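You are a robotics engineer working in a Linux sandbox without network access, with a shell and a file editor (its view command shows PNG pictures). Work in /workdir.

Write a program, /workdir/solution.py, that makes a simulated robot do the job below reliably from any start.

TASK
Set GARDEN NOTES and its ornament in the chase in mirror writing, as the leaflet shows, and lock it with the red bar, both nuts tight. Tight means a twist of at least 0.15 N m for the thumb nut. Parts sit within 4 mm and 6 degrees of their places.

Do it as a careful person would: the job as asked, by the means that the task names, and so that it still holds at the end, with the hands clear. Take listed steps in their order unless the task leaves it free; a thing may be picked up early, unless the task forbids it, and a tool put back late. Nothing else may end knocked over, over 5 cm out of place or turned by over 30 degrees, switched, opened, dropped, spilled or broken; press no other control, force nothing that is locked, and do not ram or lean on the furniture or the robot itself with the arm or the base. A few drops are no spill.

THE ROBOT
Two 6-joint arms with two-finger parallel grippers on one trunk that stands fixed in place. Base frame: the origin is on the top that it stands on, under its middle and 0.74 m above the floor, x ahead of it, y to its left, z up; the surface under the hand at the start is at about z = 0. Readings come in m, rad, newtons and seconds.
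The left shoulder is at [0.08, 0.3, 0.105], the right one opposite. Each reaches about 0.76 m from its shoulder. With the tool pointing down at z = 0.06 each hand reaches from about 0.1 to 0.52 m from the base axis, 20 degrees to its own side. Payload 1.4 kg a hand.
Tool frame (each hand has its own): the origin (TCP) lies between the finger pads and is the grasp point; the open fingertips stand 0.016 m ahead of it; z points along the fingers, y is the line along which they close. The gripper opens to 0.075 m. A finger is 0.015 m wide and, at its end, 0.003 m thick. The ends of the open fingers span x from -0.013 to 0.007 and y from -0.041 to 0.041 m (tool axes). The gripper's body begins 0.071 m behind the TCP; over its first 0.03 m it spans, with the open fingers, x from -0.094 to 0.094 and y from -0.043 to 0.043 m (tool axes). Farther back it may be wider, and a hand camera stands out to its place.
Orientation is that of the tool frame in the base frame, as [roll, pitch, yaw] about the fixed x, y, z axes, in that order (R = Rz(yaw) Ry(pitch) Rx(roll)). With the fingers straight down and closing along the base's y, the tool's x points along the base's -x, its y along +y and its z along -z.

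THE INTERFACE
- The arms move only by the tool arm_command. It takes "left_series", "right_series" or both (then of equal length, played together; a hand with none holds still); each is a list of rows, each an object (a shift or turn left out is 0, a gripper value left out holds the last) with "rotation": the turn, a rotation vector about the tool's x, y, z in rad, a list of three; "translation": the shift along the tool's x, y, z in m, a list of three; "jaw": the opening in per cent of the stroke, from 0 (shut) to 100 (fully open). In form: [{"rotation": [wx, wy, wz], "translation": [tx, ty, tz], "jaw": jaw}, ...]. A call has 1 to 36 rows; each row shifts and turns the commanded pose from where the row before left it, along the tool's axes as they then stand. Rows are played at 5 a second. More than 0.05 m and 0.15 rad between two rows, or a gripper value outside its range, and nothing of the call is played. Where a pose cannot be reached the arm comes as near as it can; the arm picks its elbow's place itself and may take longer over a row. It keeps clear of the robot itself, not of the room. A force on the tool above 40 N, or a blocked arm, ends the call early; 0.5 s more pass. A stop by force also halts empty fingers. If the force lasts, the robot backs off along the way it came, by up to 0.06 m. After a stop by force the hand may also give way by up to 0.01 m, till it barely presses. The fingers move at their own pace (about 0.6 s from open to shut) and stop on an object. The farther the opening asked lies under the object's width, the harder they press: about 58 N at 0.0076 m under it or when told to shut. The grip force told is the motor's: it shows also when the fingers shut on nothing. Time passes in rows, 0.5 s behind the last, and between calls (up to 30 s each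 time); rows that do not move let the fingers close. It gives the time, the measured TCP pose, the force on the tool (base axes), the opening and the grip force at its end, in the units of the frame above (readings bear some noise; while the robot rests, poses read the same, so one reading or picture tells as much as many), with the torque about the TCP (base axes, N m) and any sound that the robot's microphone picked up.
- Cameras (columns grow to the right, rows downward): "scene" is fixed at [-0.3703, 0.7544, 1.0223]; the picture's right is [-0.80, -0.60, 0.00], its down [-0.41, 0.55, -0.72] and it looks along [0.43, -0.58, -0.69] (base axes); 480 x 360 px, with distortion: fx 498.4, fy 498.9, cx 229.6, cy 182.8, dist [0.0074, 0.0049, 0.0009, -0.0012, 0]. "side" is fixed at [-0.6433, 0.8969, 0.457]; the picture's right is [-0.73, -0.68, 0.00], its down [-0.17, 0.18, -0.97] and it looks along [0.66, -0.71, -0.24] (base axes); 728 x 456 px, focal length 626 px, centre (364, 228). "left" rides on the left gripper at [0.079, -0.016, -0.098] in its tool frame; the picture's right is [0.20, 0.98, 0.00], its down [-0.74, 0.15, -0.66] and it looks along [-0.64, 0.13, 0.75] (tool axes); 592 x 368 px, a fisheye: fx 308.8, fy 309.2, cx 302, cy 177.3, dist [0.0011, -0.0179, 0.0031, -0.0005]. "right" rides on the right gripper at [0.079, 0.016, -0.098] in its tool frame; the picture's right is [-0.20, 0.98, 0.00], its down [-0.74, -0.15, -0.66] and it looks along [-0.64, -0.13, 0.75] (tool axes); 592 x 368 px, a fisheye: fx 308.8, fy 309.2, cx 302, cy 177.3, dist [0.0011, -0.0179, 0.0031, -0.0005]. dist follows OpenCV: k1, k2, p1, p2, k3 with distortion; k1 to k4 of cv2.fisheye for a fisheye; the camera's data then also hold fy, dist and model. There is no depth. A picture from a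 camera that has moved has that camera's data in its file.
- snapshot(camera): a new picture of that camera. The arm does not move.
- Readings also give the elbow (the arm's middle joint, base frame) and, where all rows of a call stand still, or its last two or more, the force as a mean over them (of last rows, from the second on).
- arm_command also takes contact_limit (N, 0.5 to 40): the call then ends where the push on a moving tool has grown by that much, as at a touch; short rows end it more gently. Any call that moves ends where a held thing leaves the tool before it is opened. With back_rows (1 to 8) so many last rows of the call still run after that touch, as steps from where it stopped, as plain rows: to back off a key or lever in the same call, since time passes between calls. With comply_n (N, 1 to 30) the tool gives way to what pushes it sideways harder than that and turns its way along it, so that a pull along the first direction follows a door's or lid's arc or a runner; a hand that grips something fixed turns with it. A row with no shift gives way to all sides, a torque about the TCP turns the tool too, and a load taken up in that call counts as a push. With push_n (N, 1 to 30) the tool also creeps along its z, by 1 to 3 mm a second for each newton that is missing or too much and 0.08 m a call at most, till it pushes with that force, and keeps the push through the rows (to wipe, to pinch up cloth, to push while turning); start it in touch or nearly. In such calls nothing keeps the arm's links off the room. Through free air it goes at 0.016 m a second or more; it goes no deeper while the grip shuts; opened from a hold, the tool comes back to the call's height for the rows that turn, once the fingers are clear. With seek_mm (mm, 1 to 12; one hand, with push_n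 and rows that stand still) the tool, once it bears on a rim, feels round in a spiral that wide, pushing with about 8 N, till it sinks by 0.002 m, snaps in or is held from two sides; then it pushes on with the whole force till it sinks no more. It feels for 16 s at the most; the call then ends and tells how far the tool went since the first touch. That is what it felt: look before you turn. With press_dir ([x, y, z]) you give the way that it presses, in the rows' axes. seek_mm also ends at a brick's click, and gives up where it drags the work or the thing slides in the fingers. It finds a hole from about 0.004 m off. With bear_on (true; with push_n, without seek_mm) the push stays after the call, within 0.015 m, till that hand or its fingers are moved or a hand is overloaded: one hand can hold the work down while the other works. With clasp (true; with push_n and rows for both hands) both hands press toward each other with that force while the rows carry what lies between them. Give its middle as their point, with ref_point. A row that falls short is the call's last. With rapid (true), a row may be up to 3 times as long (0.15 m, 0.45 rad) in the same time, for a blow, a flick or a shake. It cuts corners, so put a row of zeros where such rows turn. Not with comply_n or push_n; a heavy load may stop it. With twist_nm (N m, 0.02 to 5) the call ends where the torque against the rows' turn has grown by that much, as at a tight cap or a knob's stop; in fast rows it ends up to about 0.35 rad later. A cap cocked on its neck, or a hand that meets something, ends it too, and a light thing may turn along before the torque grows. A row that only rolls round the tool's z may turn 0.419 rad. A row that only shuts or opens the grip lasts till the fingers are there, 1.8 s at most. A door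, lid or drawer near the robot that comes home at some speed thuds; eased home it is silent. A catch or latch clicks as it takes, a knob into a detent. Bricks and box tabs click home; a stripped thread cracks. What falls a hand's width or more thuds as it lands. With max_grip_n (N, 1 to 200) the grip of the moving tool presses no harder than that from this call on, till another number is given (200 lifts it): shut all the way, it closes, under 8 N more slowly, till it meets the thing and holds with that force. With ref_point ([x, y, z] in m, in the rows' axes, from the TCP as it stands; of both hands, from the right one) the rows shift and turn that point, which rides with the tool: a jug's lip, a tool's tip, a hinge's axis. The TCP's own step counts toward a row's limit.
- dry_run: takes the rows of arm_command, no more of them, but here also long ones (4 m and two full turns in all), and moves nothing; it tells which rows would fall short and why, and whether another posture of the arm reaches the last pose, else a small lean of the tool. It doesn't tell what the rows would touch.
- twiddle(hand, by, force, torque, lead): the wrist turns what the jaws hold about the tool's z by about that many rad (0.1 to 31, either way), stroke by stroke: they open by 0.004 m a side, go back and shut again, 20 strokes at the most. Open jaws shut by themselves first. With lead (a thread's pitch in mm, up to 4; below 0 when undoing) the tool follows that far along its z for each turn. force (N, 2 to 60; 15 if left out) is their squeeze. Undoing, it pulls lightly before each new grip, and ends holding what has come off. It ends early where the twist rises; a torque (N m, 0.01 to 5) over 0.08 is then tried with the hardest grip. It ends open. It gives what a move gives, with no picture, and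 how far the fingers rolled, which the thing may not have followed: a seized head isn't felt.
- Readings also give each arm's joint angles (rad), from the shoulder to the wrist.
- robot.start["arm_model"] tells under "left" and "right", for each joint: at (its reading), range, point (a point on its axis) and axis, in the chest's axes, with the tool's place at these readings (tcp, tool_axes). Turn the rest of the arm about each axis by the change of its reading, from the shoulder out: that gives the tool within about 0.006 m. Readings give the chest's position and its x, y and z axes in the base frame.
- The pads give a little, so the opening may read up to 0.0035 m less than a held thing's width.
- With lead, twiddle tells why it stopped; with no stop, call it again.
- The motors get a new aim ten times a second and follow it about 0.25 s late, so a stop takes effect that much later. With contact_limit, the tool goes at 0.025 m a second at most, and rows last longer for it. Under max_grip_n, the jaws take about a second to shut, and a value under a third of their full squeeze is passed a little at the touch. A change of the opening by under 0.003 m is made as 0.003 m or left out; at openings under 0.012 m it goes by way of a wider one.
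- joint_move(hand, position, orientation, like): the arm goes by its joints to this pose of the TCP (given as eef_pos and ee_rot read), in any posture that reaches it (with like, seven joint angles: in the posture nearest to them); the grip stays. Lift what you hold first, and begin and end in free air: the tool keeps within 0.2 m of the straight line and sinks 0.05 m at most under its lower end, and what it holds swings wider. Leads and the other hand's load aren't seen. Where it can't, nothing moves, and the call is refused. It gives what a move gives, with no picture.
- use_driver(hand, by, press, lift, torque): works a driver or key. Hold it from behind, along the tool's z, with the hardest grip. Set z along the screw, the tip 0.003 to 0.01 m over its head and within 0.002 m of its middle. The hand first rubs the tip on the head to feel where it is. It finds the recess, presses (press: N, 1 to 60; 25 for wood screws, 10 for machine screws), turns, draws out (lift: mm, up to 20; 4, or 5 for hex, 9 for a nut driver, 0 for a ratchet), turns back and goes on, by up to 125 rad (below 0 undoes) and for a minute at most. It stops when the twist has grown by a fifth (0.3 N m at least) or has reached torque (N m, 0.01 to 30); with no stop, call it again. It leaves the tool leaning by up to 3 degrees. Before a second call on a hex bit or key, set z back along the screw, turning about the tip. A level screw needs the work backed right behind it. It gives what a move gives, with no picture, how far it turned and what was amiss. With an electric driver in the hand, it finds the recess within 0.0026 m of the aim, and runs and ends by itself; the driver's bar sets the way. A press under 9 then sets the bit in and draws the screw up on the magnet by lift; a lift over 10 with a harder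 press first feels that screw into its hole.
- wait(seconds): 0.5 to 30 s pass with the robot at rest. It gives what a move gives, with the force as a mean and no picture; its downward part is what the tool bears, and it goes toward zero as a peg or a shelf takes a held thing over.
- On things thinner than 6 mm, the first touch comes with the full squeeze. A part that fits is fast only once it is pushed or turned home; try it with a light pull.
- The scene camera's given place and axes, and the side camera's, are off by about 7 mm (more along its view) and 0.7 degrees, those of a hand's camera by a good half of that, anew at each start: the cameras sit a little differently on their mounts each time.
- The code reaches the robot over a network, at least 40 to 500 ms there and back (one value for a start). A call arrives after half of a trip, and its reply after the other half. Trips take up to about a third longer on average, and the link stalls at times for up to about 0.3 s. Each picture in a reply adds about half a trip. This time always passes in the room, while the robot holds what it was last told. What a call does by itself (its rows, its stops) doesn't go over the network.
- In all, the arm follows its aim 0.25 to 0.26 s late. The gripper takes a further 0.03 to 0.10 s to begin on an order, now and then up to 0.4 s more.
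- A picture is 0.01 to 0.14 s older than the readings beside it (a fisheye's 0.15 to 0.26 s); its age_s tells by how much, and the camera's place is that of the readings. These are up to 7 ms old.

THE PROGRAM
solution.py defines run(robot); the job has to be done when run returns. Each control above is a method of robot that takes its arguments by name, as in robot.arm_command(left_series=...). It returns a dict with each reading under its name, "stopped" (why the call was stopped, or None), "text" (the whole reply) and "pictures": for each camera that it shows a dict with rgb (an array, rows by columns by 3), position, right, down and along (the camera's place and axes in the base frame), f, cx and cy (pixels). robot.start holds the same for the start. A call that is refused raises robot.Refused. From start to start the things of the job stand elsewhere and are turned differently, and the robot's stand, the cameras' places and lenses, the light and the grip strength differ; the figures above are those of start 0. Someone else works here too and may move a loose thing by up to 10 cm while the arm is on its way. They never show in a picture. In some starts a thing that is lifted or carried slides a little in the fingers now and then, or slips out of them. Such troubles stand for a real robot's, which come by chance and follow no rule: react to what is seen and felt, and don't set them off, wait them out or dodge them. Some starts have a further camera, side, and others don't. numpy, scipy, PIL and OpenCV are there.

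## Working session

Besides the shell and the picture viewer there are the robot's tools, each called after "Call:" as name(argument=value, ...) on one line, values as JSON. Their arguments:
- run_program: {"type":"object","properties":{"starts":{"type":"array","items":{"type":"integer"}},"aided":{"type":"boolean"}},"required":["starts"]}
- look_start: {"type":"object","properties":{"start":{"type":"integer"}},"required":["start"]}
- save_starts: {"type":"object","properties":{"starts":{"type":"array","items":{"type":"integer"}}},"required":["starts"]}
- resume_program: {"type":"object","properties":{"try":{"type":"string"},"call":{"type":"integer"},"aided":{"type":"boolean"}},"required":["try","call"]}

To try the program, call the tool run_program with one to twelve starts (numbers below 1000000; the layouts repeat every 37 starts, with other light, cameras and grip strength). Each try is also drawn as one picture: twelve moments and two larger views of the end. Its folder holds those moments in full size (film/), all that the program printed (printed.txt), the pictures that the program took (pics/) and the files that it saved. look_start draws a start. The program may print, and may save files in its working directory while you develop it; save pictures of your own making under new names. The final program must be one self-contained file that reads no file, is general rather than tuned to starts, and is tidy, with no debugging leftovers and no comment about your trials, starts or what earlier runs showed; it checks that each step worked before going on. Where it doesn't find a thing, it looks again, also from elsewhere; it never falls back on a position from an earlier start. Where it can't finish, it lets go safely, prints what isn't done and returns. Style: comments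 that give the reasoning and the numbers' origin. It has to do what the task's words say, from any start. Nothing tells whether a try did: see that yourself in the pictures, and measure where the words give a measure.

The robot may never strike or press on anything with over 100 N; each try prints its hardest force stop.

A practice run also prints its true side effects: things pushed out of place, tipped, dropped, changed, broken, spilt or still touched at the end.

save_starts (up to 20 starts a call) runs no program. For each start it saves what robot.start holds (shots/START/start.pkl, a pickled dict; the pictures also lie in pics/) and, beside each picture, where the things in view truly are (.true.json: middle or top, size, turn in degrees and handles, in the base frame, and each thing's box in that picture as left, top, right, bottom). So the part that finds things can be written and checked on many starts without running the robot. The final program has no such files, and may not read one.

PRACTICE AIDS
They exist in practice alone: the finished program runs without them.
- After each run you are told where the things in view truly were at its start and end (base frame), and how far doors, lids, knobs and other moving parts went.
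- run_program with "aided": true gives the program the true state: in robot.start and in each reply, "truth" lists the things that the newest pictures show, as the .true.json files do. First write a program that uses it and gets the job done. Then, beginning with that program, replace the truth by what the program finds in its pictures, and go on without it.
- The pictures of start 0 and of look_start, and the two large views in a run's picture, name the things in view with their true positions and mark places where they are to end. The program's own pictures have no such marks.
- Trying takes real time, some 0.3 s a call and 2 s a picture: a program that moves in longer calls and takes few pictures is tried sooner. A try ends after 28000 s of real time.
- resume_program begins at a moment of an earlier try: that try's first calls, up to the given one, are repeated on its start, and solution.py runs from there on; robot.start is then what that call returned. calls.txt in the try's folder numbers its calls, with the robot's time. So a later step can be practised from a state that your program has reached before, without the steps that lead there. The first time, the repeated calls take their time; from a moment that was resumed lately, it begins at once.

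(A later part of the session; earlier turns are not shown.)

```bash
cd /workdir; cat src/l_job.py
```

```text
# ---------------------------------------------------------------- the job

# The leaflet's rows from left to right, with the head wall at the top: GARDEN, and NOTES with the leaf, mirrored.
ROWS = [[*"NEDRAG"], ["leaf", *"SETON"], []]
# The nuts' thread, measured from how they sink as they turn.
PITCH = 0.001
# How far each kind enters beside its place and over it (mm); the gaps leave room for the fingers and for errors.
ENTRY = dict.fromkeys(WIDTH, (5, -5, 2)) | dict(stick=(0, -7, 2), bar=(0, 0, 11), nut=(0, 0, 0))

Place = namedtuple("Place", "kind pose ends_row")


def layout():
    """The leaflet's steps: each part with its pose in the chase, packed against the head wall and to the left."""
    places, y = [], HEAD
    for row in ROWS:
        places.append(("stick", 0, y - STICK_WIDTH / 2, FLOOR, False))
        x, y = -SIDE, y - STICK_WIDTH
        for kind in row:
            places.append((kind, x + WIDTH[kind] / 2, y - BLOCK_LENGTH / 2, FLOOR, kind == row[-1]))
            x += WIDTH[kind]
        y -= BLOCK_LENGTH
    places.append(("bar", 0, STUD_Y, FLOOR, False))
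    places += [("nut", x, STUD_Y, FLOOR + BAR_TOP, False) for x in (-STUD_X, STUD_X)]
    return [Place(kind, shift(x * MM, y * MM, z * MM), last) for kind, x, y, z, last in places]


PLACES = layout()


class Job(Handler):
    """Fills the chase step by step."""

    def at(self, place, x=0.0, y=0.0, z=0.0, lean=0.0):
        """A pose so many mm from a place."""
        return self.chase.pose @ place.pose @ shift(x * MM, y * MM, z * MM) @ turn(Y, lean)

    def holding(self, arm, place, *offset):
        """The tool's pose that has the held part so many mm from its place."""
        return self.at(place, *offset) @ inverse(arm.held.local)

    def misfit(self, thing, place):
        """How far (mm) the part's corners lie from where they belong, along each axis of the chase."""
        corners = footprint(thing.kind) * (thing.kind != "nut")
        offs = [apply(inverse(self.at(place)) @ thing.pose @ same, corners) - corners for same in symmetries(thing.kind)]
        off = min(offs, key=lambda off: np.abs(off).sum()) / MM
        # A stick's glossy side can pass for the floor, which makes it seem up to 3 mm deeper in than it can be.
        off[:, Y] -= np.clip(off[:, Y].mean(), 0, 3) * (thing.kind == "stick")
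        return np.abs(off).max(0)

    def stir(self):
        """A push may have moved the chase and anything in it a little."""
        self.scene.loosen(self.chase, sliding(0.0005, 0.003))
        for thing in self.scene.things:
            if thing.parent is self.chase:
                self.scene.loosen(thing, sliding(0.0007, 0.007))

    def check(self, thing, place):
        """The task allows 4 mm; the rest is left for the error of the pictures."""
        if not self.review(thing):
            raise Trouble(f"the {thing.kind} is not seen in its place")
        if self.misfit(thing, place).max() > 3:
            raise Trouble(f"the {thing.kind} lies {self.misfit(thing, place).max():.0f} mm off its place")

    def finals(self, room, place):
        """The ways to hold a part that let a hand set it in, each with its cost."""
        found = []
        grips = [grip for grip in grips_on(place.kind) if grip.quarter % 2 == 0 and not grip.slide]
        for arm, grip in itertools.product(self.scene.arms, grips):
            if place.kind == "nut":
                turns = self.stroke(room, arm, place, grip) if abs(grip.tilt) < 20 * DEG else []
                cost = 12 / np.ptp(turns) + 10 * abs(grip.tilt) if len(turns) > 3 else np.inf
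            else:
                cost = room.cost(arm, self.at(place, *ENTRY[place.kind]) @ grip.pose, grip.span + 0.001)
            if cost < np.inf:
                found.append((cost, arm, grip))
        return found

    def fetch(self, place):
        """Get a part for this place into a hand, by way of the table where one grip won't do."""
        for _ in range(7):
            things = self.find(place.kind)
            things = [thing for thing in things if thing.parent is self.chase] or things
            finals = self.finals(Room(self.scene, things[0] if things[0].parent else None), place)
            moves = [room.next_roll(thing, self.banned) if thing.kind in TUMBLED
                     else room.next_move(thing, finals, self.at(place), self.banned)
                     for thing in things for room in [Room(self.scene, thing)]]
            move = min(moves, key=lambda move: move.cost)
            if move.cost > TOO_RISKY + 3.4 * len(self.banned):
                raise Trouble(f"no hand can bring the {place.kind} to its place")
            self.take(move)
            if move.spot is None:
                return move.arm
            self.put_down(move.arm, move.spot)
            self.banned.clear()
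        raise Trouble(f"the {place.kind} does not come to lie as it should")

    def bring(self, place):
        """Fetch a part and carry it over its place. Returns the arm that holds it."""
        arm = self.fetch(place)
        self.carry(arm, self.at(place, *ENTRY[place.kind][:2], CARRY / MM - FLOOR))
        return arm

    def found_at(self, place, within):
        """The part that an earlier try has left within so many mm of this place, if any."""
        for thing in self.scene.loose():
            if thing.kind == place.kind and thing.parent and np.all(self.misfit(thing, place) < within):
                return thing

    def hover(self, arm, place, *offset, within=0.0012):
        """Hold the part just over what it must clear, and correct that from a picture."""
        for _ in range(4):
            tool = self.holding(arm, place, *offset)
            arm.settle(tool, 0.002)
            self.follow(arm)
            if not any(thing.confirmed for thing in (self.chase, *self.scene.fixed)):
                self.review(self.chase)
                self.survey(["chase"])
                self.carry(arm, raised(self.at(place, *offset), 0.015))
            elif length((tool - self.holding(arm, place, *offset))[:3, 3]) < 2 * within:
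                break
        if length((arm.pose - self.holding(arm, place, *offset))[:2, 3]) > within:
            arm.settle(self.holding(arm, place, *offset), within, 6)

    def make_room(self, place):
        """A block can't be slid in between others, so where a row is set anew, its rest goes back to the table first."""
        for thing in sorted(self.scene.loose(), key=lambda thing: -thing.local[X, 3]):
            if thing.parent and thing.sure and thing.kind in WIDTH and thing.kind != place.kind:
                move = min(Room(self.scene, thing).takes(thing, self.banned).values(), key=lambda move: move.cost)
                self.take(move)
                self.stir()
                self.free_hand(move.arm)
                self.banned.clear()

    def set_block(self, place):
        """Enter clear of the others and slide home. The arm is soft sideways (0.5 N a mm), so aiming 3 mm too far
        packs the row. The last block has 2 mm to spare, so it packs the row from above the wall and then goes down."""
        if thing := self.found_at(place, 3):
            return thing
        self.make_room(place)
        arm = self.bring(place)
        thing, (x, y, z) = arm.held, ENTRY[place.kind]
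        self.hover(arm, place, x, y, BLOCK_TOP + 5)
        # Where the block has been taken too deep, the fingertips would rub on the stick.
        deep = max(0, arm.grip.pose[Z, 3] - inverse(thing.local)[Z, 3]) / MM
        z += deep
        if place.ends_row:
            over_wall = WALL_TOP - FLOOR + 4
            arm.lower(self.holding(arm, place, x, y, over_wall))
            arm.shake(self.holding(arm, place, -3, y, over_wall))
            x = -3
        arm.lower(self.holding(arm, place, x, y, z))
        arm.glide(self.holding(arm, place, x, 1, z), self.holding(arm, place, -3, 2, z), pace=0.003)
        arm.shake(self.holding(arm, place, -3, 2, z))
        arm.glide(self.holding(arm, place, -1, 0.5, deep - 1), pace=0.002)
        self.stir()
        self.release(arm, self.chase)
        return thing

    def set_stick(self, place):
        stick = self.found_at(place, (2.5, 14, 3)) or self.lay_stick(self.bring(place), place)
        if not self.review(stick) or self.misfit(stick, place)[X] > 2.5:
            raise Trouble("the stick does not lie between the walls")
        self.seat(place, (inverse(self.at(place)) @ stick.pose)[Y, 3] / MM)
        self.push_home(stick, place)
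        return stick

    def lay_stick(self, arm, place):
        """A stick has 2 mm to spare in length, so one end goes in first and finds its wall, then the other follows."""
        thing, (_, y, z) = arm.held, ENTRY["stick"]
        room = Room(self.scene)
        end = min((1, -1), key=lambda end: room.cost(arm, self.holding(arm, place, 0, y, 10, end * 5 * DEG), arm.width, False))
        # Leant by 5 degrees its ends lie 7 mm under and over its middle.
        lean = end * 5 * DEG
        self.hover(arm, place, -4 * end, y, BLOCK_TOP + 10, lean)
        arm.lower(self.holding(arm, place, -4 * end, y, z + 7.5, lean))
        arm.shake(self.holding(arm, place, 4 * end, y, z + 7.5, lean))
        arm.glide(*[self.holding(arm, place, 4 * end, y, z + 7.5 * share, lean * share) for share in np.linspace(1, 0, 6)],
                  pace=0.002)
        arm.glide(self.holding(arm, place, end, y, -0.5), pace=0.002)
        self.stir()
        self.release(arm, self.chase, 0.004)
        return thing

    def fingertips_at(self, place):
        """The best arm and grip for reaching with shut fingers where this place's part would be held."""
        ways = [(cost + abs(grip.tilt) + np.abs(arm.joints_for(self.at(place) @ grip.pose) - arm.joints).max(), arm, grip)
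                for cost, arm, grip in self.finals(Room(self.scene, self.found_at(place, 15)), place)]
        if not ways:
            raise Trouble(f"no hand reaches the {place.kind} in the chase")
        return min(ways, key=lambda way: way[0])[1:]

    def push_home(self, stick, place):
        """Push the stick to the head with the shut fingers, which are 4 mm thick where they touch it.

        The bar will have only 1 mm to spare, so all must be packed."""
        arm, grip = self.fingertips_at(place)
        touch = -STICK_WIDTH / 2 - 4
        for beyond in (6, 9, 12):
            short = (inverse(self.at(place)) @ stick.pose)[Y, 3] / MM
            behind, ahead = (self.at(place, 0, y) @ grip.pose for y in (short + touch - 4, touch + beyond))
            self.travel(arm, raised(behind, 0.03), jaw=0)
            arm.lower(behind)
            arm.glide(ahead, pace=0.003)
            arm.shake(ahead)
            arm.glide(self.at(place, 0, touch - 4) @ grip.pose, pace=0.005)
            arm.rise(CARRY)
            self.stir()
            self.scene.loosen(self.chase, sliding(0.002, 0.01))
            self.scene.put(stick, self.chase, place.pose, lying(0.0015, 0.02))
            self.scene.look(arm, reaches=(10, 6, 4, 2))
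            if stick not in self.scene.things or self.misfit(stick, place)[Y] < 1:
                return

    def set_bar(self, place):
        bar = self.found_at(place, (5, 5, 20)) or self.lay_bar(self.bring(place), place)
        self.seat(place)
        self.scene.put(bar, self.chase, place.pose, lying(0.0005, 0.005))
        return bar

    def lay_bar(self, arm, place):
        """The fingers don't fit between bar and stick, so the bar is let go half way down the studs."""
        thing, studs = arm.held, STUD_TOP - FLOOR
        for _ in range(4):
            self.hover(arm, place, 0, 0, studs + 3, within=0.0007)
            for _ in range(2):
                arm.shake(self.holding(arm, place, 0, 0, studs - 3.5))
            if self.misfit(thing, place)[Z] < studs - 2:
                break
        else:
            raise Trouble("the bar does not go onto the studs")
        arm.lower(self.holding(arm, place, *ENTRY["bar"]))
        self.let_go(arm, self.chase, 0.006)
        return thing

    def seat(self, place, y=0.0):
        """A stick can stay hanging on a wall, and the bar on its studs. The shut fingers feel for that in its middle,
        which lies y mm from the place, and rub it about till it drops."""
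        arm, grip = self.fingertips_at(place)

        def touch(along, across, z):
            return self.at(place, along, y + across, z + crown(place.kind)[Z] / MM - TIP_HEIGHT[place.kind]) @ grip.pose

        self.travel(arm, touch(0, 0, 30), jaw=0)
        spots = [(0, 0)] + [(0, -6), (12, 0), (-12, 0), (0, 6)] * 2
        for here, there in zip(spots, spots[1:]):
            high = arm.descend(touch(*here, -1)) / MM
            if not high:
                return arm.rise(CARRY - 0.01)
            arm.glide(touch(*there, high - 4), pace=0.002)
            arm.shake(touch(*there, high - 4))
        raise Trouble(f"the {place.kind} does not lie flat")

    def stroke(self, room, arm, place, grip):
        """The longest run of turns round a stud at which the hand is at ease, clockwise."""
        turns = np.arange(0, -4 * np.pi, -10 * DEG)
        costs = np.tile([room.cost(arm, self.at(place) @ turn(Z, angle) @ grip.pose, grip.span + OPENING, False, 0.02)
                         for angle in turns[:36]], 2)
        runs = [list(run) for easy, run in itertools.groupby(range(72), lambda i: costs[i] < costs.min() + 2) if easy]
        return turns[max(runs, key=len)[:36]] if runs else []

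    def set_nut(self, place):
        nut = self.found_at(place, (4, 4, 10))
        if nut:
            arm, grip = self.fingertips_at(place)
        else:
            arm = self.fetch(place)
            nut, grip = arm.held, arm.grip
        turns = self.stroke(Room(self.scene, nut), arm, place, grip)
        if arm.held:
            self.start_nut(arm, place._replace(pose=place.pose @ turn(Z, turns[0])))
        self.screw(arm, grip, nut, place, turns)
        return nut

    def start_nut(self, arm, stud):
        nut, top = arm.held, STUD_TOP - FLOOR - BAR_TOP
        self.carry(arm, self.at(stud, 0, 0, CARRY / MM - BAR_TOP))
        for _ in range(6):
            self.hover(arm, stud, 0, 0, top + 3, within=0.0007)
            # On the stud it sinks 4.5 mm into its lead-in; on the stud's rim it stays within 1.5 mm of the top.
            arm.shake(self.holding(arm, stud, 0, 0, top - 2.5))
            if self.height(nut, stud) < top - 1.3:
                arm.shake(self.holding(arm, stud, 0, 0, top - 5.5))
            if self.height(nut, stud) > top - 3:
                arm.play(rest=3, push_n=5, seek_mm=3)
            if self.height(nut, stud) < top - 2.3:
                return
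        raise Trouble("the nut does not go onto the stud")

    def height(self, thing, place):
        return (inverse(self.at(place)) @ thing.pose)[Z, 3] / MM

    def screw(self, arm, grip, nut, place, turns):
        """Run the nut down stroke by stroke, till the twist rises with the nut on the bar."""
        scene, wide = self.scene, grip.span + OPENING

        def tool(angle, down=0.0):
            """The nut is round, so its pose counts only as a place."""
            return self.at(place, 0, 0, self.height(nut, place) - down / MM) @ turn(Z, angle) @ hold

        def twist(start, pace, torque):
            """Turn on to the stroke's end, bearing down a little. Returns the turn at which the twist stopped it."""
            angles = np.append(np.arange(start, turns[-1], -pace)[1:], turns[-1])
            tools = [tool(angle, 0.0007 + PITCH * (start - angle) / (2 * np.pi)) for angle in angles]
            if arm.glide(*tools, pace=0.042, rest=1, twist_nm=torque):
                middle = (turns[0] + turns[-1]) / 2
                return middle + wrap(yaw_of(inverse(self.at(place)) @ arm.pose @ inverse(hold)) - middle)

        def grasp(look):
            """The jaws centre the soft arm on the nut, so 2.5 mm are near enough."""
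            arm.settle(tool(turns[0]), 0.0025)
            if look:
                scene.look(arm)
                if not nut.confirmed:
                    raise Trouble("the nut is not seen on its stud")
            if length((arm.pose - tool(turns[0]))[:3, 3] * [1, 1, 1.5]) > 0.003:
                arm.settle(tool(turns[0]), 0.002)
            arm.play(jaw=0, rest=2)
            if not arm.holds(grip):
                arm.play(jaw=wide, rest=2)
                raise Trouble("the jaws missed the nut on its stud")

        hold = inverse(nut.local) if arm.held else grip.pose
        scene.put(nut, self.chase, place.pose @ shift(z=self.height(nut, place) * MM), [0.0005] * 3 + [0.003] * 3)
        if not arm.held:
            self.travel(arm, tool(turns[0], -0.025), jaw=wide)
            scene.look(arm)
            arm.settle(tool(turns[0], -0.015), 0.002)
            arm.lower(tool(turns[0]))
            grasp(True)
        arm.held = None
        for count in range(int(12 * 2 * np.pi / np.ptp(turns)) + 6):
            # Fast strokes stop up to 0.35 rad (0.16 N m) late; the slow try after it proves the twist.
            stop = twist(turns[0], 0.14, 0.2)
            tight = stop is not None and twist(stop, 0.04, 0.27) is not None
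            arm.play(jaw=wide, rest=2)
            turned = turns[0] - (turns[-1] if stop is None else stop)
            nut.local = raised(nut.local, -PITCH * turned / (2 * np.pi))
            scene.loosen(nut, [0, 0, 0.0006, 0, 0, 0])
            scene.loosen(self.chase, sliding(0.0005, 0.01))
            if tight:
                break
            hold = grip.pose
            arm.glide(*[tool(angle, -0.001) for angle in np.linspace(turns[0] - turned, turns[0], int(turned / 0.14) + 2)],
                      pace=0.042)
            grasp(count < 2 or count % 3 == 1)
        else:
            raise Trouble("the nut does not get tight")
        arm.rise(CARRY - 0.01)
        scene.look(arm)

    def audit(self):
        """Till a stick closes it, a row can be disturbed. Its steps count as undone from the first block in doubt."""
        fixed = self.scene.fixed
        for index, thing in reversed(list(enumerate(fixed))):
            if thing.kind not in WIDTH:
                return
            if thing.doubted or self.misfit(thing, PLACES[index]).max() > 5:
                del fixed[index:]

    def fill(self, places):
        """Do the first of these steps."""
        place = places[0]
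        # A part that was lost from sight may lie in the way, so all of this kind are sought.
        self.survey([other.kind for other in places if other.kind == place.kind], 12)
        thing = {"stick": self.set_stick, "bar": self.set_bar, "nut": self.set_nut}.get(place.kind, self.set_block)(place)
        self.check(thing, place)
        self.scene.fixed.append(thing)
        self.banned.clear()

    def undone(self):
        return PLACES[len(self.scene.fixed):]

    def work(self):
        """Take the steps in their order, and try again after a trouble, up to ten times for each step."""
        troubles, upset = Counter(), False
        for _ in range(5 * len(PLACES)):
            try:
                for arm in self.scene.arms if upset else ():
                    self.free_hand(arm)
                self.survey(["chase"], 12)
                self.audit()
                self.fill(self.undone())
                upset = False
            except Trouble as trouble:
                print(f"{self.undone()[0].kind}: {trouble}")
                upset = True
                troubles[len(self.undone())] += 1
            if not self.undone() or troubles[len(self.undone())] >= 10:
                return

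    def withdraw(self):
        for step, arm in itertools.product((self.free_hand, self.park), self.scene.arms):
            for _ in range(2):
                try:
                    step(arm)
                    break
                except Trouble as trouble:
                    print(f"Withdrawing the {arm.name} hand: {trouble}")


def run(robot):
    job = Job(robot)
    try:
        job.prepare()
        job.survey(["chase"] + [place.kind for place in PLACES], 30)
        job.sound_wall()
        job.work()
    except Trouble as trouble:
        print(f"Stopped: {trouble}.")
    job.withdraw()
    undone = ", ".join(place.kind for place in job.undone())
    print(f"Not done: {undone}." if undone else "The forme is set and locked.")
```

```bash
cd /workdir; cat src/j_plan.py; cat src/c_parts.py
```

```text
# ---------------------------------------------------------------- planning

# Parts are carried with their feet this high, which clears the type in the chase (31 mm).
CARRY = 0.045
# The jaws open by this much more than a part's width.
OPENING = 0.012
# In the points that risks are counted in below: what setting a part down and taking it anew costs, and what is too much.
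REGRASP = 3
TOO_RISKY = 35
# How high the fingertips stay over a part's foot (mm): over the sticks for a block, on the knurled head for a nut.
TIP_HEIGHT = dict.fromkeys(WIDTH, 14) | dict.fromkeys(TUMBLED, 9) | dict(stick=5, bar=3, nut=6)
# Rolled by this much, a tumbled block falls over by itself, and the hand's body still clears the table by 17 mm.
ROLL = 72 * DEG
# The ways to try round an arm's foot, each with its points: drawn in or out, bowed off the wall, turning early or late.
WAYS = sorted((6 * abs(dip) + 6 * bow + 1 - end + begin, dip, bow, begin, end) for dip in (0, 0.05, 0.1, 0.16, -0.06)
              for bow in (0, 0.07) for begin, end in ((0, 1), (0, 0.65), (0.35, 1), (0.25, 0.75)))
# The camera post at the base's origin, as balls.
POST = np.array([(0, 0, z, 0.05 if z < 0.1 else 0.03) for z in np.arange(0, 0.5, 0.03)])

Grip = namedtuple("Grip", "pose span quarter tilt slide lean")
Move = namedtuple("Move", "cost arm thing symmetry grip spot")


def grip_on(kind, quarter, tilt, slide, lean):
    """The tool's pose on a part: turned by so many quarters, tilted about the closing line, slid off the middle.

    With a lean to the side, the jaws rock the part up on an edge. The upper finger must still meet it, so they go lower."""
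    # Tilted, a corner of the fingertip (7 mm from its middle) comes lowest.
    height = (TIP_HEIGHT[kind] * (0.6 if lean else 1) + 7 * abs(np.sin(tilt))) * MM
    pose = turn(Z, quarter * np.pi / 2) @ shift(slide, 0, height) @ turn(Y, tilt) @ DOWN @ shift(z=-TIP)
    return Grip(pose, 2 * SHAPES[kind][0].high[X if quarter % 2 else Y], quarter, tilt, slide, lean)


@functools.cache
def grips_on(kind, leans=(0,)):
    quarters = [0, 2] if kind in LONG else [0] if kind == "nut" else range(4)
    return [grip_on(kind, quarter, tilt * DEG, slide, lean * DEG) for quarter in quarters for lean in leans
            for tilt in (*range(-32, 33, 8), 36, 40) for slide in ((0, -0.05, 0.05) if kind in LONG else [0])]


def awkwardness(grip):
    return (grip.tilt / (20 * DEG)) ** 2 + 0.5 * (grip.quarter % 2) + 2 * bool(grip.slide) + 4 * bool(grip.lean)


def symmetries(kind):
    return [turn(Z, angle) for angle in np.arange(0, 6.2, max(PERIOD[kind], 30 * DEG))]


@functools.cache
def finger_points(opening):
    """Points on the outer faces of the fingers' lower 38 mm."""
    sections = finger_corners(opening)[:, 1:5, 2:]
    edges = np.concatenate([np.linspace(sections[:, i], sections[:, i + 1], 4)[:-1] for i in range(3)])
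    return np.linspace(edges[:, :, 0], edges[:, :, 1], 6).reshape(-1, 3)


@functools.cache
def body_points(opening, sign):
    """Points on the rest of the hand (mm), as the side camera shows it: the fingers' roots, the rail and the camera."""
    half = opening / MM / 2
    slabs = [((-58, 7), 0, half + 21, [-44]), ((-88, -40, 7), 0, half + 26, [-62]),
             ((-94, -59, -24, 12), 0, 43, [-71, -101]), ((68, 105), 16 * sign, 14, [-92, -124])]
    return np.array([(x, middle + y, z) for xs, middle, wide, zs in slabs
                     for x in xs for y in np.linspace(-wide, wide, 5) for z in zs]) * MM


def outline_points(kind):
    corners = footprint(kind)
    return np.linspace(corners, np.roll(corners, 1, 0), 4 if length(corners[0]) < 0.04 else 12).reshape(-1, 3)


def gap(balls, others):
    return (length(balls[:, None, :3] - others[:, :3]) - balls[:, None, 3] - others[:, 3]).min()


def posture(heading, shoulder, side, lean):
    """The hand high over the table, turned to a side (1, -1 or 0). Its camera looks outward, or with a lean down."""
    return np.array([heading, shoulder, 1.63 - shoulder, 1.5, -side * lean, side * 90 * DEG])


PARKED = np.array([0, -0.6, 2.05, 1.5, 0, 0])


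class Room:
    """What a hand has to keep clear of, as the scene now stands, and the ways to move a part through it."""

    def __init__(self, scene, moving=None):
        self.scene, self.wall = scene, scene.wall()
        boxes = [(thing.pose, prism.low, prism.high) for thing in scene.things for prism in SHAPES[thing.kind]
                 if thing is not moving and thing.parent not in scene.arms and prism.material != HOLE]
        boxes += [(raised(arm.foot, -0.105), [-0.04, -0.1, 0], [0.04, 0.1, 0.008]) for arm in scene.arms]
        self.backs = np.array([inverse(pose) for pose, _, _ in boxes])
        self.low, self.high = (np.array([box[i] for box in boxes])[:, None] for i in (1, 2))
        # The leaflet and other things stand round the parts. No picture tells how tall they are, so the
        # hand keeps over the area that the parts were spread on, or near the robot, as far as it can.
        self.area = cv2.morphologyEx(np.pad(scene.used, 30), cv2.MORPH_CLOSE, disc(0.14))[30:-30, 30:-30]
        home = (GRID[..., X] < 0.2) & (np.abs(GRID[..., Y]) < 0.4)
        self.outside = cv2.distanceTransform(np.uint8((self.area == 0) & ~home), cv2.DIST_L2, 5) * CELL
        self.parked = {arm: np.vstack([POST] + [a.balls(PARKED) for a in scene.arms if a is not arm]) for arm in scene.arms}

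    def clearance(self, points):
        local = points @ self.backs[:, :3, :3].transpose(0, 2, 1) + self.backs[:, None, :3, 3]
        return np.maximum(self.low - local, local - self.high).max(2).min()

    def straying(self, points):
        """How far points go beyond the parts' area. The higher they are, the farther they may, as the leaflet leans
        back; high up, the room over the arms' start is free as well."""
        aloft = (points[:, Z] > 0.15) & (points[:, X] < 0.45) & (np.abs(points[:, Y]) < 0.42)
        beyond = on_map(self.outside, points, 1).ravel() - 0.3 * np.clip(points[:, Z] - 0.04, 0, 0.12)
        return (beyond * ~aloft).max()

    def risk(self, arm, joints, opening, points, margin=0.014):
        """Points for a posture: for the hand's body or the given points nearing parts or straying, for anything
        coming within margin of the wall, and for nearing the robot."""
        tool, balls = arm.tool_at(joints), arm.balls(joints)
        body = body_points(round(opening, 3), arm.sign)
        to_self = arm.own_gap(joints, np.vstack([body, points]))
        body, points = apply(tool, body), apply(tool, points)
        # The body is 0.13 m from the fingertips, where 3 degrees make 7 mm.
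        to_parts = min(self.clearance(body) - 0.007, self.clearance(points))
        points = np.vstack([body, points])
        to_wall = min(points[:, Y].min(), (balls[6:20, Y] - balls[6:20, 3]).min()) - self.wall
        lacks = np.array([(0.005 - to_parts) / 0.002, (self.straying(points) - 0.02) / 0.025, 3.5 * (1 - to_wall / margin),
                          (0.014 - to_self) / 0.004, (0.02 - gap(balls[6:], self.parked[arm])) / 0.015])
        return np.sum(np.maximum(0, lacks) ** 2)

    def cost(self, arm, tool, opening, fingers=True, rise=CARRY):
        """Points for working at a pose and rising from it."""
        joints = arm.joints_for(tool)
        if leeway(joints).min() < 0.04:
            return np.inf
        # Up there the pose need not be exact.
        spare = np.minimum(leeway(joints), leeway(arm.joints_for(raised(tool, rise))) + 0.05)
        if spare.min() < 0.04:
            return np.inf
        strain = (max(0, 0.2 - spare.min()) / 0.12) ** 2 + (max(0, 0.6 - spare[2]) / 0.25) ** 2
        strain += 8 * sum(np.abs(tool - barred).max() < 0.05 for barred in arm.barred)
        return strain + self.risk(arm, joints, opening, finger_points(round(opening, 3)) if fingers else [(0, 0, -0.07)])

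    def way(self, arm, tool):
        """The postures of the safest arc to a pose. On the move the hand strays from its way, so it keeps a wider margin."""
        points = finger_points(round(arm.width, 3))[:24]
        if arm.held:
            points = np.vstack([points, apply(arm.held.local, outline_points(arm.held.kind))])
        floor = min(apply(pose, points)[:, Z].min() for pose in (arm.pose, tool))
        least, best = np.inf, None
        for cost, *shape in WAYS:
            if cost < least:
                postures = arm.arc(tool, points, *shape)
                for joints in postures[:-1]:
                    if cost < least:
                        sag = max(0, floor - apply(arm.tool_at(joints), points)[:, Z].min())
                        cost += 0.3 * self.risk(arm, joints, arm.width, points, 0.03) + (sag / 0.01) ** 2
                if cost < least:
                    least, best = cost, postures
        return best

    def taking(self, arm, kind, pose, grip):
        """The least cost of this grip on a part, and the part's turn that goes with it: a symmetry and the lean."""
        edge = turn(Z, grip.quarter * np.pi / 2) @ shift(y=-np.sign(grip.lean) * grip.span / 2)
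        turns = [same @ edge @ turn(X, grip.lean) @ inverse(edge) for same in symmetries(kind)]
        costs = [self.cost(arm, pose @ turned @ grip.pose, grip.span + OPENING) for turned in turns]
        return min(costs) + awkwardness(grip), turns[np.argmin(costs)]

    def spots(self, kind, start, end):
        """Free places on the table for a part, each with the detour by it, the shortest first."""
        free = (self.area > 0) & (cv2.erode(self.scene.bare, disc(0.02)) >= 0) & (length(GRID[..., :2]) > 0.11)
        places = GRID[::2, ::2][free[::2, ::2]]
        detours = length(places - start[:3, 3]) + length(places - end[:3, 3])
        outline, free = outline_points(kind), np.float32(free)
        for index in np.argsort(detours):
            for angle in np.arange(0, 6.2 if kind != "nut" else 0.1, 30 * DEG):
                spot = shift(*places[index]) @ turn(Z, angle)
                points = apply(spot, outline) + [0, 0, 0.004]
                if self.clearance(points) > 0.018 and on_map(free, points).min() > 0.5 and np.abs(spot - start).max() > 0.02:
                    yield spot, 3 * detours[index]

    def setting_down(self, arm, spot, grip):
        return self.cost(arm, spot @ grip.pose, grip.span + OPENING)

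    def best_spot(self, arm, thing, grip, turned=np.eye(4)):
        """The cost and the pose of setting a part down nearby, turned so on its spot."""
        spots = itertools.islice(self.spots(thing.kind, thing.pose, thing.pose), 300)
        return min(((self.setting_down(arm, spot @ turned, grip) + detour, spot @ turned) for spot, detour in spots),
                   key=lambda entry: entry[0], default=(np.inf, None))

    def takes(self, thing, banned):
        """Every way of taking a part. Leaning to the side is for where no upright way is good."""
        takes = {}
        for leans in (0,), (-13, 13):
            if all(move.cost > 4 for move in takes.values()):
                for arm, grip in itertools.product(self.scene.arms, grips_on(thing.kind, leans)):
                    cost, turned = self.taking(arm, thing.kind, thing.pose, grip)
                    key = arm, *grip[2:]
                    takes[key] = Move(cost + sum(dread(key, failed) for failed in banned), arm, thing, turned, grip, None)
        return takes

    def next_move(self, thing, finals, goal, banned):
        """The best move of a part: to its goal, or first to a spot where it lies better or the other hand gets it.

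        finals: (cost, arm, grip) for each way of setting it in at the goal."""
        takes = self.takes(thing, banned)
        moves = [move._replace(cost=move.cost + cost) for cost, arm, grip in finals for move in [takes[arm, *grip[2:]]]]
        best = min(moves, key=lambda move: move.cost, default=Move(np.inf, *[None] * 5))
        firsts = few_best(takes.values(), lambda move: (move.cost, move.arm, move.grip))
        lasts = few_best(finals, lambda final: (final[0] + awkwardness(final[2]), *final[1:]))
        if not firsts or not lasts:
            return best
        least = REGRASP + firsts[0].cost + min(cost for cost, _, _ in lasts) - 3 * length((thing.pose - goal)[:3, 3])
        for spot, detour in self.spots(thing.kind, thing.pose, goal):
            if least + detour + 0.5 > best.cost:
                break
            first = min((move._replace(cost=move.cost + self.setting_down(move.arm, spot, move.grip), spot=spot)
                         for move in firsts), key=lambda move: move.cost)
            total = first.cost + REGRASP + detour - 3 * length((thing.pose - goal)[:3, 3])
            if total < best.cost:
                total += min(cost + self.taking(arm, thing.kind, spot, grip)[0] for cost, arm, grip in lasts)
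            if total < best.cost:
                best = first._replace(cost=total)
        return best

    def next_roll(self, thing, banned):
        """The best move of a tumbled block. It is taken with the hand tilted over its face, and set on the edge
        opposite with the hand tilted back."""
        _, deep, high = SHAPES[thing.kind][0].high
        rolled = shift(y=-high / 2) @ turn(X, -ROLL) @ shift(y=-deep)
        ends = {(arm, grip.quarter, grip.tilt): (*self.best_spot(arm, thing, grip, rolled), arm, grip)
                for arm in self.scene.arms for grip in grips_on(thing.kind) if grip.pose[Y, Z] > 0.5}
        finals = [(cost, arm, grip) for cost, _, arm, grip in ends.values() if cost < np.inf]
        move = self.next_move(thing, finals, thing.pose, banned)
        if move.spot is None and move.cost < np.inf:
            return move._replace(spot=ends[move.arm, move.grip.quarter, move.grip.tilt][1])
        return move


def dread(way, failed):
    """Points for a way of taking (arm, quarter, tilt, slide, lean) that is like one which has failed."""
    return 0.7 * (way[0] is failed[0]) + 1.2 * (way[:2] == failed[:2]) + 1.5 * (way == failed)


def few_best(entries, describe):
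    """The cheapest entry for each arm and way round, upright or tilted, if it is within 3 points of the best."""
    chosen, entries = {}, sorted(entries, key=lambda entry: describe(entry)[0])
    for entry in entries:
        cost, arm, grip = describe(entry)
        if cost < describe(entries[0])[0] + 3:
            chosen.setdefault((arm, grip.quarter, np.sign(grip.tilt)), entry)
    return list(chosen.values())[:6]


WIDTH = dict(N=32, E=20, D=26, R=24, A=30, G=27, leaf=35, S=21, T=23, O=29)
BLOCK_LENGTH, BLOCK_BODY, BLOCK_TOP = 34, 20.4, 23.3
STICK_LENGTH, STICK_WIDTH, STICK_TOP = 160, 21, 12.8
BAR_WIDTH, BAR_TOP, BAR_HOLE = 24, 9.8, 3.4
NUT_RADIUS, NUT_BOSS, NUT_TOP, NUT_HOLE = 11, 3.2, 12, 3.1
# The chase, from its middle: outer half sizes, inner faces of the side and head walls, where the side walls end.
CHASE_X, CHASE_Y, SIDE, HEAD, WALL_END = 91, 85.2, 80.9, 75.1, -56
FLOOR, WALL_TOP = 7.6, 17.2
STUD_X, STUD_Y, STUD_RADIUS, STUD_TOP = 55, -69, 3, 26.6

# A tumbled block is a box of bare wood, with its face to -y or down: the upright kind, and the box's sizes.
TUMBLED = {f"{kind} on its {side}": (kind, size) for kind, width in WIDTH.items() for side, size in (
    ("side", (BLOCK_LENGTH, BLOCK_BODY, width)), ("end", (width, BLOCK_BODY, BLOCK_LENGTH)),
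    ("face", (BLOCK_LENGTH, width, BLOCK_TOP)))}

# What is of the material SCREEN only hides other things.
TABLE, WOOD, INK, STICK, RED, BRASS, PLATE, WALL, HOLE, BARE, SCREEN = range(11)

# Pictures are balanced so that the table is grey. For each pair of materials (inside an outline, outside it),
# the mix of R, G, B that is higher inside. Mixes of colour, not of brightness, are blind to shadows and gloss.
YELLOWER, BRIGHTER, REDDER = np.array([3, 0, -2.1]), np.array([0.5, 0.5, 0.5]), np.array([1, -1.8, 0.3])
CONTRAST = np.zeros((11, 11, 3))
CONTRAST[(INK, PLATE, WALL), TABLE] = CONTRAST[INK, (WOOD, STICK)] = -YELLOWER
CONTRAST[np.ix_((WOOD, BARE, STICK, BRASS), (PLATE, WALL))] = YELLOWER
CONTRAST[BARE, TABLE] = 2, 0, -2
CONTRAST[np.ix_((INK, WALL), (PLATE,))] = -BRIGHTER
CONTRAST[STICK, TABLE] = 3.3, -3.7, 0
CONTRAST[RED, (TABLE, PLATE)] = REDDER
CONTRAST[BRASS, TABLE] = 0.5, 0.8, -1.8
CONTRAST[BRASS, RED] = 0, 1.8, -1.5
CONTRAST[HOLE, (RED, BRASS)] = -1.5, 0, 0


def rectangle(x0, x1, y0, y1):
    return np.array([(x1, y1), (x0, y1), (x0, y0), (x1, y0)], float)


def circle(x, y, radius, corners=20):
    angles = np.arange(corners) * 2 * np.pi / corners
    return np.c_[x + radius * np.cos(angles), y + radius * np.sin(angles)]


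class Prism:
    """An upright solid of one material, given in mm, with a point every so often along its outline."""

    def __init__(self, loops, foot, top, material, spacing):
        self.loops, self.material = loops, material
        starts = np.vstack(loops)
        sides = np.vstack([np.roll(loop, -1, 0) for loop in loops]) - starts
        self.low, self.high = np.r_[starts.min(0), foot] * MM, np.r_[starts.max(0), top] * MM
        self.plan = None
        if len(starts) > 4:
            self.plan = np.zeros(np.ceil(np.ptp(starts, axis=0) * 5)[::-1].astype(int) + 2, np.uint8)
            cv2.fillPoly(self.plan, [np.int32((loop - starts.min(0)) * 80) for loop in loops], 1, shift=4)
        counts = np.ceil(length(sides) / spacing).astype(int)
        self.side = np.repeat(np.arange(len(starts)), counts)
        self.share = np.concatenate([(np.arange(n) + 0.5) / n for n in counts])
        self.outline = (starts[self.side] + sides[self.side] * self.share[:, None]) * MM
        self.tangent = (sides / length(sides)[:, None])[self.side]
        self.quarter = np.rint(np.arctan2(*self.tangent.T) / (np.pi / 2)) % 4

    def silhouette(self, eye):
        """Outline points, tangents and quarters: at the foot where the side faces the eye, else at the top.

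        The plate's side mirrors the table, so its foot does not show."""
        facing = ((eye[:2] - self.outline) * self.tangent[:, ::-1]) @ [1, -1] > 0
        height = np.where(facing, self.low[Z], self.high[Z])
        k = ~facing if self.material == PLATE else slice(None)
        return np.c_[self.outline, height][k], np.c_[self.tangent, 0 * height][k], self.quarter[k]

    def hit(self, eye, rays):
        """How far each ray runs till it meets the prism."""
        a, b = (self.low - eye) / rays, (self.high - eye) / rays
        enter, leave = np.minimum(a, b).max(1), np.maximum(a, b).min(1)
        reach = np.where((0 < enter) & (enter < leave), enter, np.inf)
        k = np.flatnonzero(reach < np.inf)
        if self.plan is not None and len(k):
            steps = np.linspace(enter[k], leave[k], 7).T
            cells = np.rint((eye[:2] + steps[..., None] * rays[k, None, :2] - self.low[:2]) * 5000).astype(int)
            reach[k] = np.where(self.plan[cells[..., 1], cells[..., 0]], steps, np.inf).min(1)
        return reach


def make_shapes():
    shapes = {}
    for kind, width in WIDTH.items():
        loops = [np.array([p.split(",") for p in loop.split()], float) for loop in GLYPHS[kind].split("|")]
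        body = rectangle(-width / 2, width / 2, -BLOCK_LENGTH / 2, BLOCK_LENGTH / 2)
        shapes[kind] = [Prism([body], 0, BLOCK_BODY, WOOD, 3), Prism(loops, BLOCK_BODY, BLOCK_TOP, INK, 1.5)]
    for kind, (_, (long, deep, high)) in TUMBLED.items():
        shapes[kind] = [Prism([rectangle(-long / 2, long / 2, -deep / 2, deep / 2)], 0, high, BARE, 2),
                        Prism([rectangle(-long / 2, long / 2, -deep / 2 - 3, -deep / 2)], 0, high - 1, SCREEN, 40)]
    half = STICK_LENGTH / 2
    shapes["stick"] = [Prism([rectangle(-half, half, -STICK_WIDTH / 2, STICK_WIDTH / 2)], 0, STICK_TOP, STICK, 3)]
    shapes["bar"] = [Prism([rectangle(-half, half, -BAR_WIDTH / 2, BAR_WIDTH / 2)], 0, BAR_TOP, RED, 3)]
    shapes["bar"] += [Prism([circle(x, 0, BAR_HOLE, 12)], BAR_TOP, BAR_TOP + 0.01, HOLE, 3) for x in (-STUD_X, STUD_X)]
    shapes["nut"] = [Prism([circle(0, 0, NUT_RADIUS, 28)], NUT_BOSS, NUT_TOP, BRASS, 3),
                     Prism([circle(0, 0, NUT_HOLE, 12)], NUT_TOP, NUT_TOP + 0.01, HOLE, 3)]
    walls = [(-CHASE_X, -SIDE, WALL_END, CHASE_Y), (SIDE, CHASE_X, WALL_END, CHASE_Y), (-SIDE, SIDE, HEAD, CHASE_Y)]
    shapes["chase"] = [Prism([rectangle(-CHASE_X, CHASE_X, -CHASE_Y, CHASE_Y)], 0, FLOOR, PLATE, 4)]
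    shapes["chase"] += [Prism([circle(x, STUD_Y, STUD_RADIUS, 4)], FLOOR, STUD_TOP, SCREEN, 6) for x in (-STUD_X, STUD_X)]
    shapes["chase"] += [Prism([rectangle(*wall)], FLOOR, WALL_TOP, WALL, 4) for wall in walls]
    return shapes


SHAPES = make_shapes()
LONG = {"stick", "bar", "chase"}
# The turn after which a part is the same again.
PERIOD = {kind: np.pi if kind in ("N", "O", "stick", "bar") else 2 * np.pi for kind in SHAPES}
PERIOD["nut"] = DEG


def upright(kind):
    return TUMBLED[kind][0] if kind in TUMBLED else kind


def footprint(kind):
    x, y = SHAPES[kind][0].high[:2]
    return np.c_[rectangle(-x, x, -y, y), np.zeros(4)]


def crown(kind):
    return np.array([0, 0, SHAPES[kind][-1].high[Z]])
```

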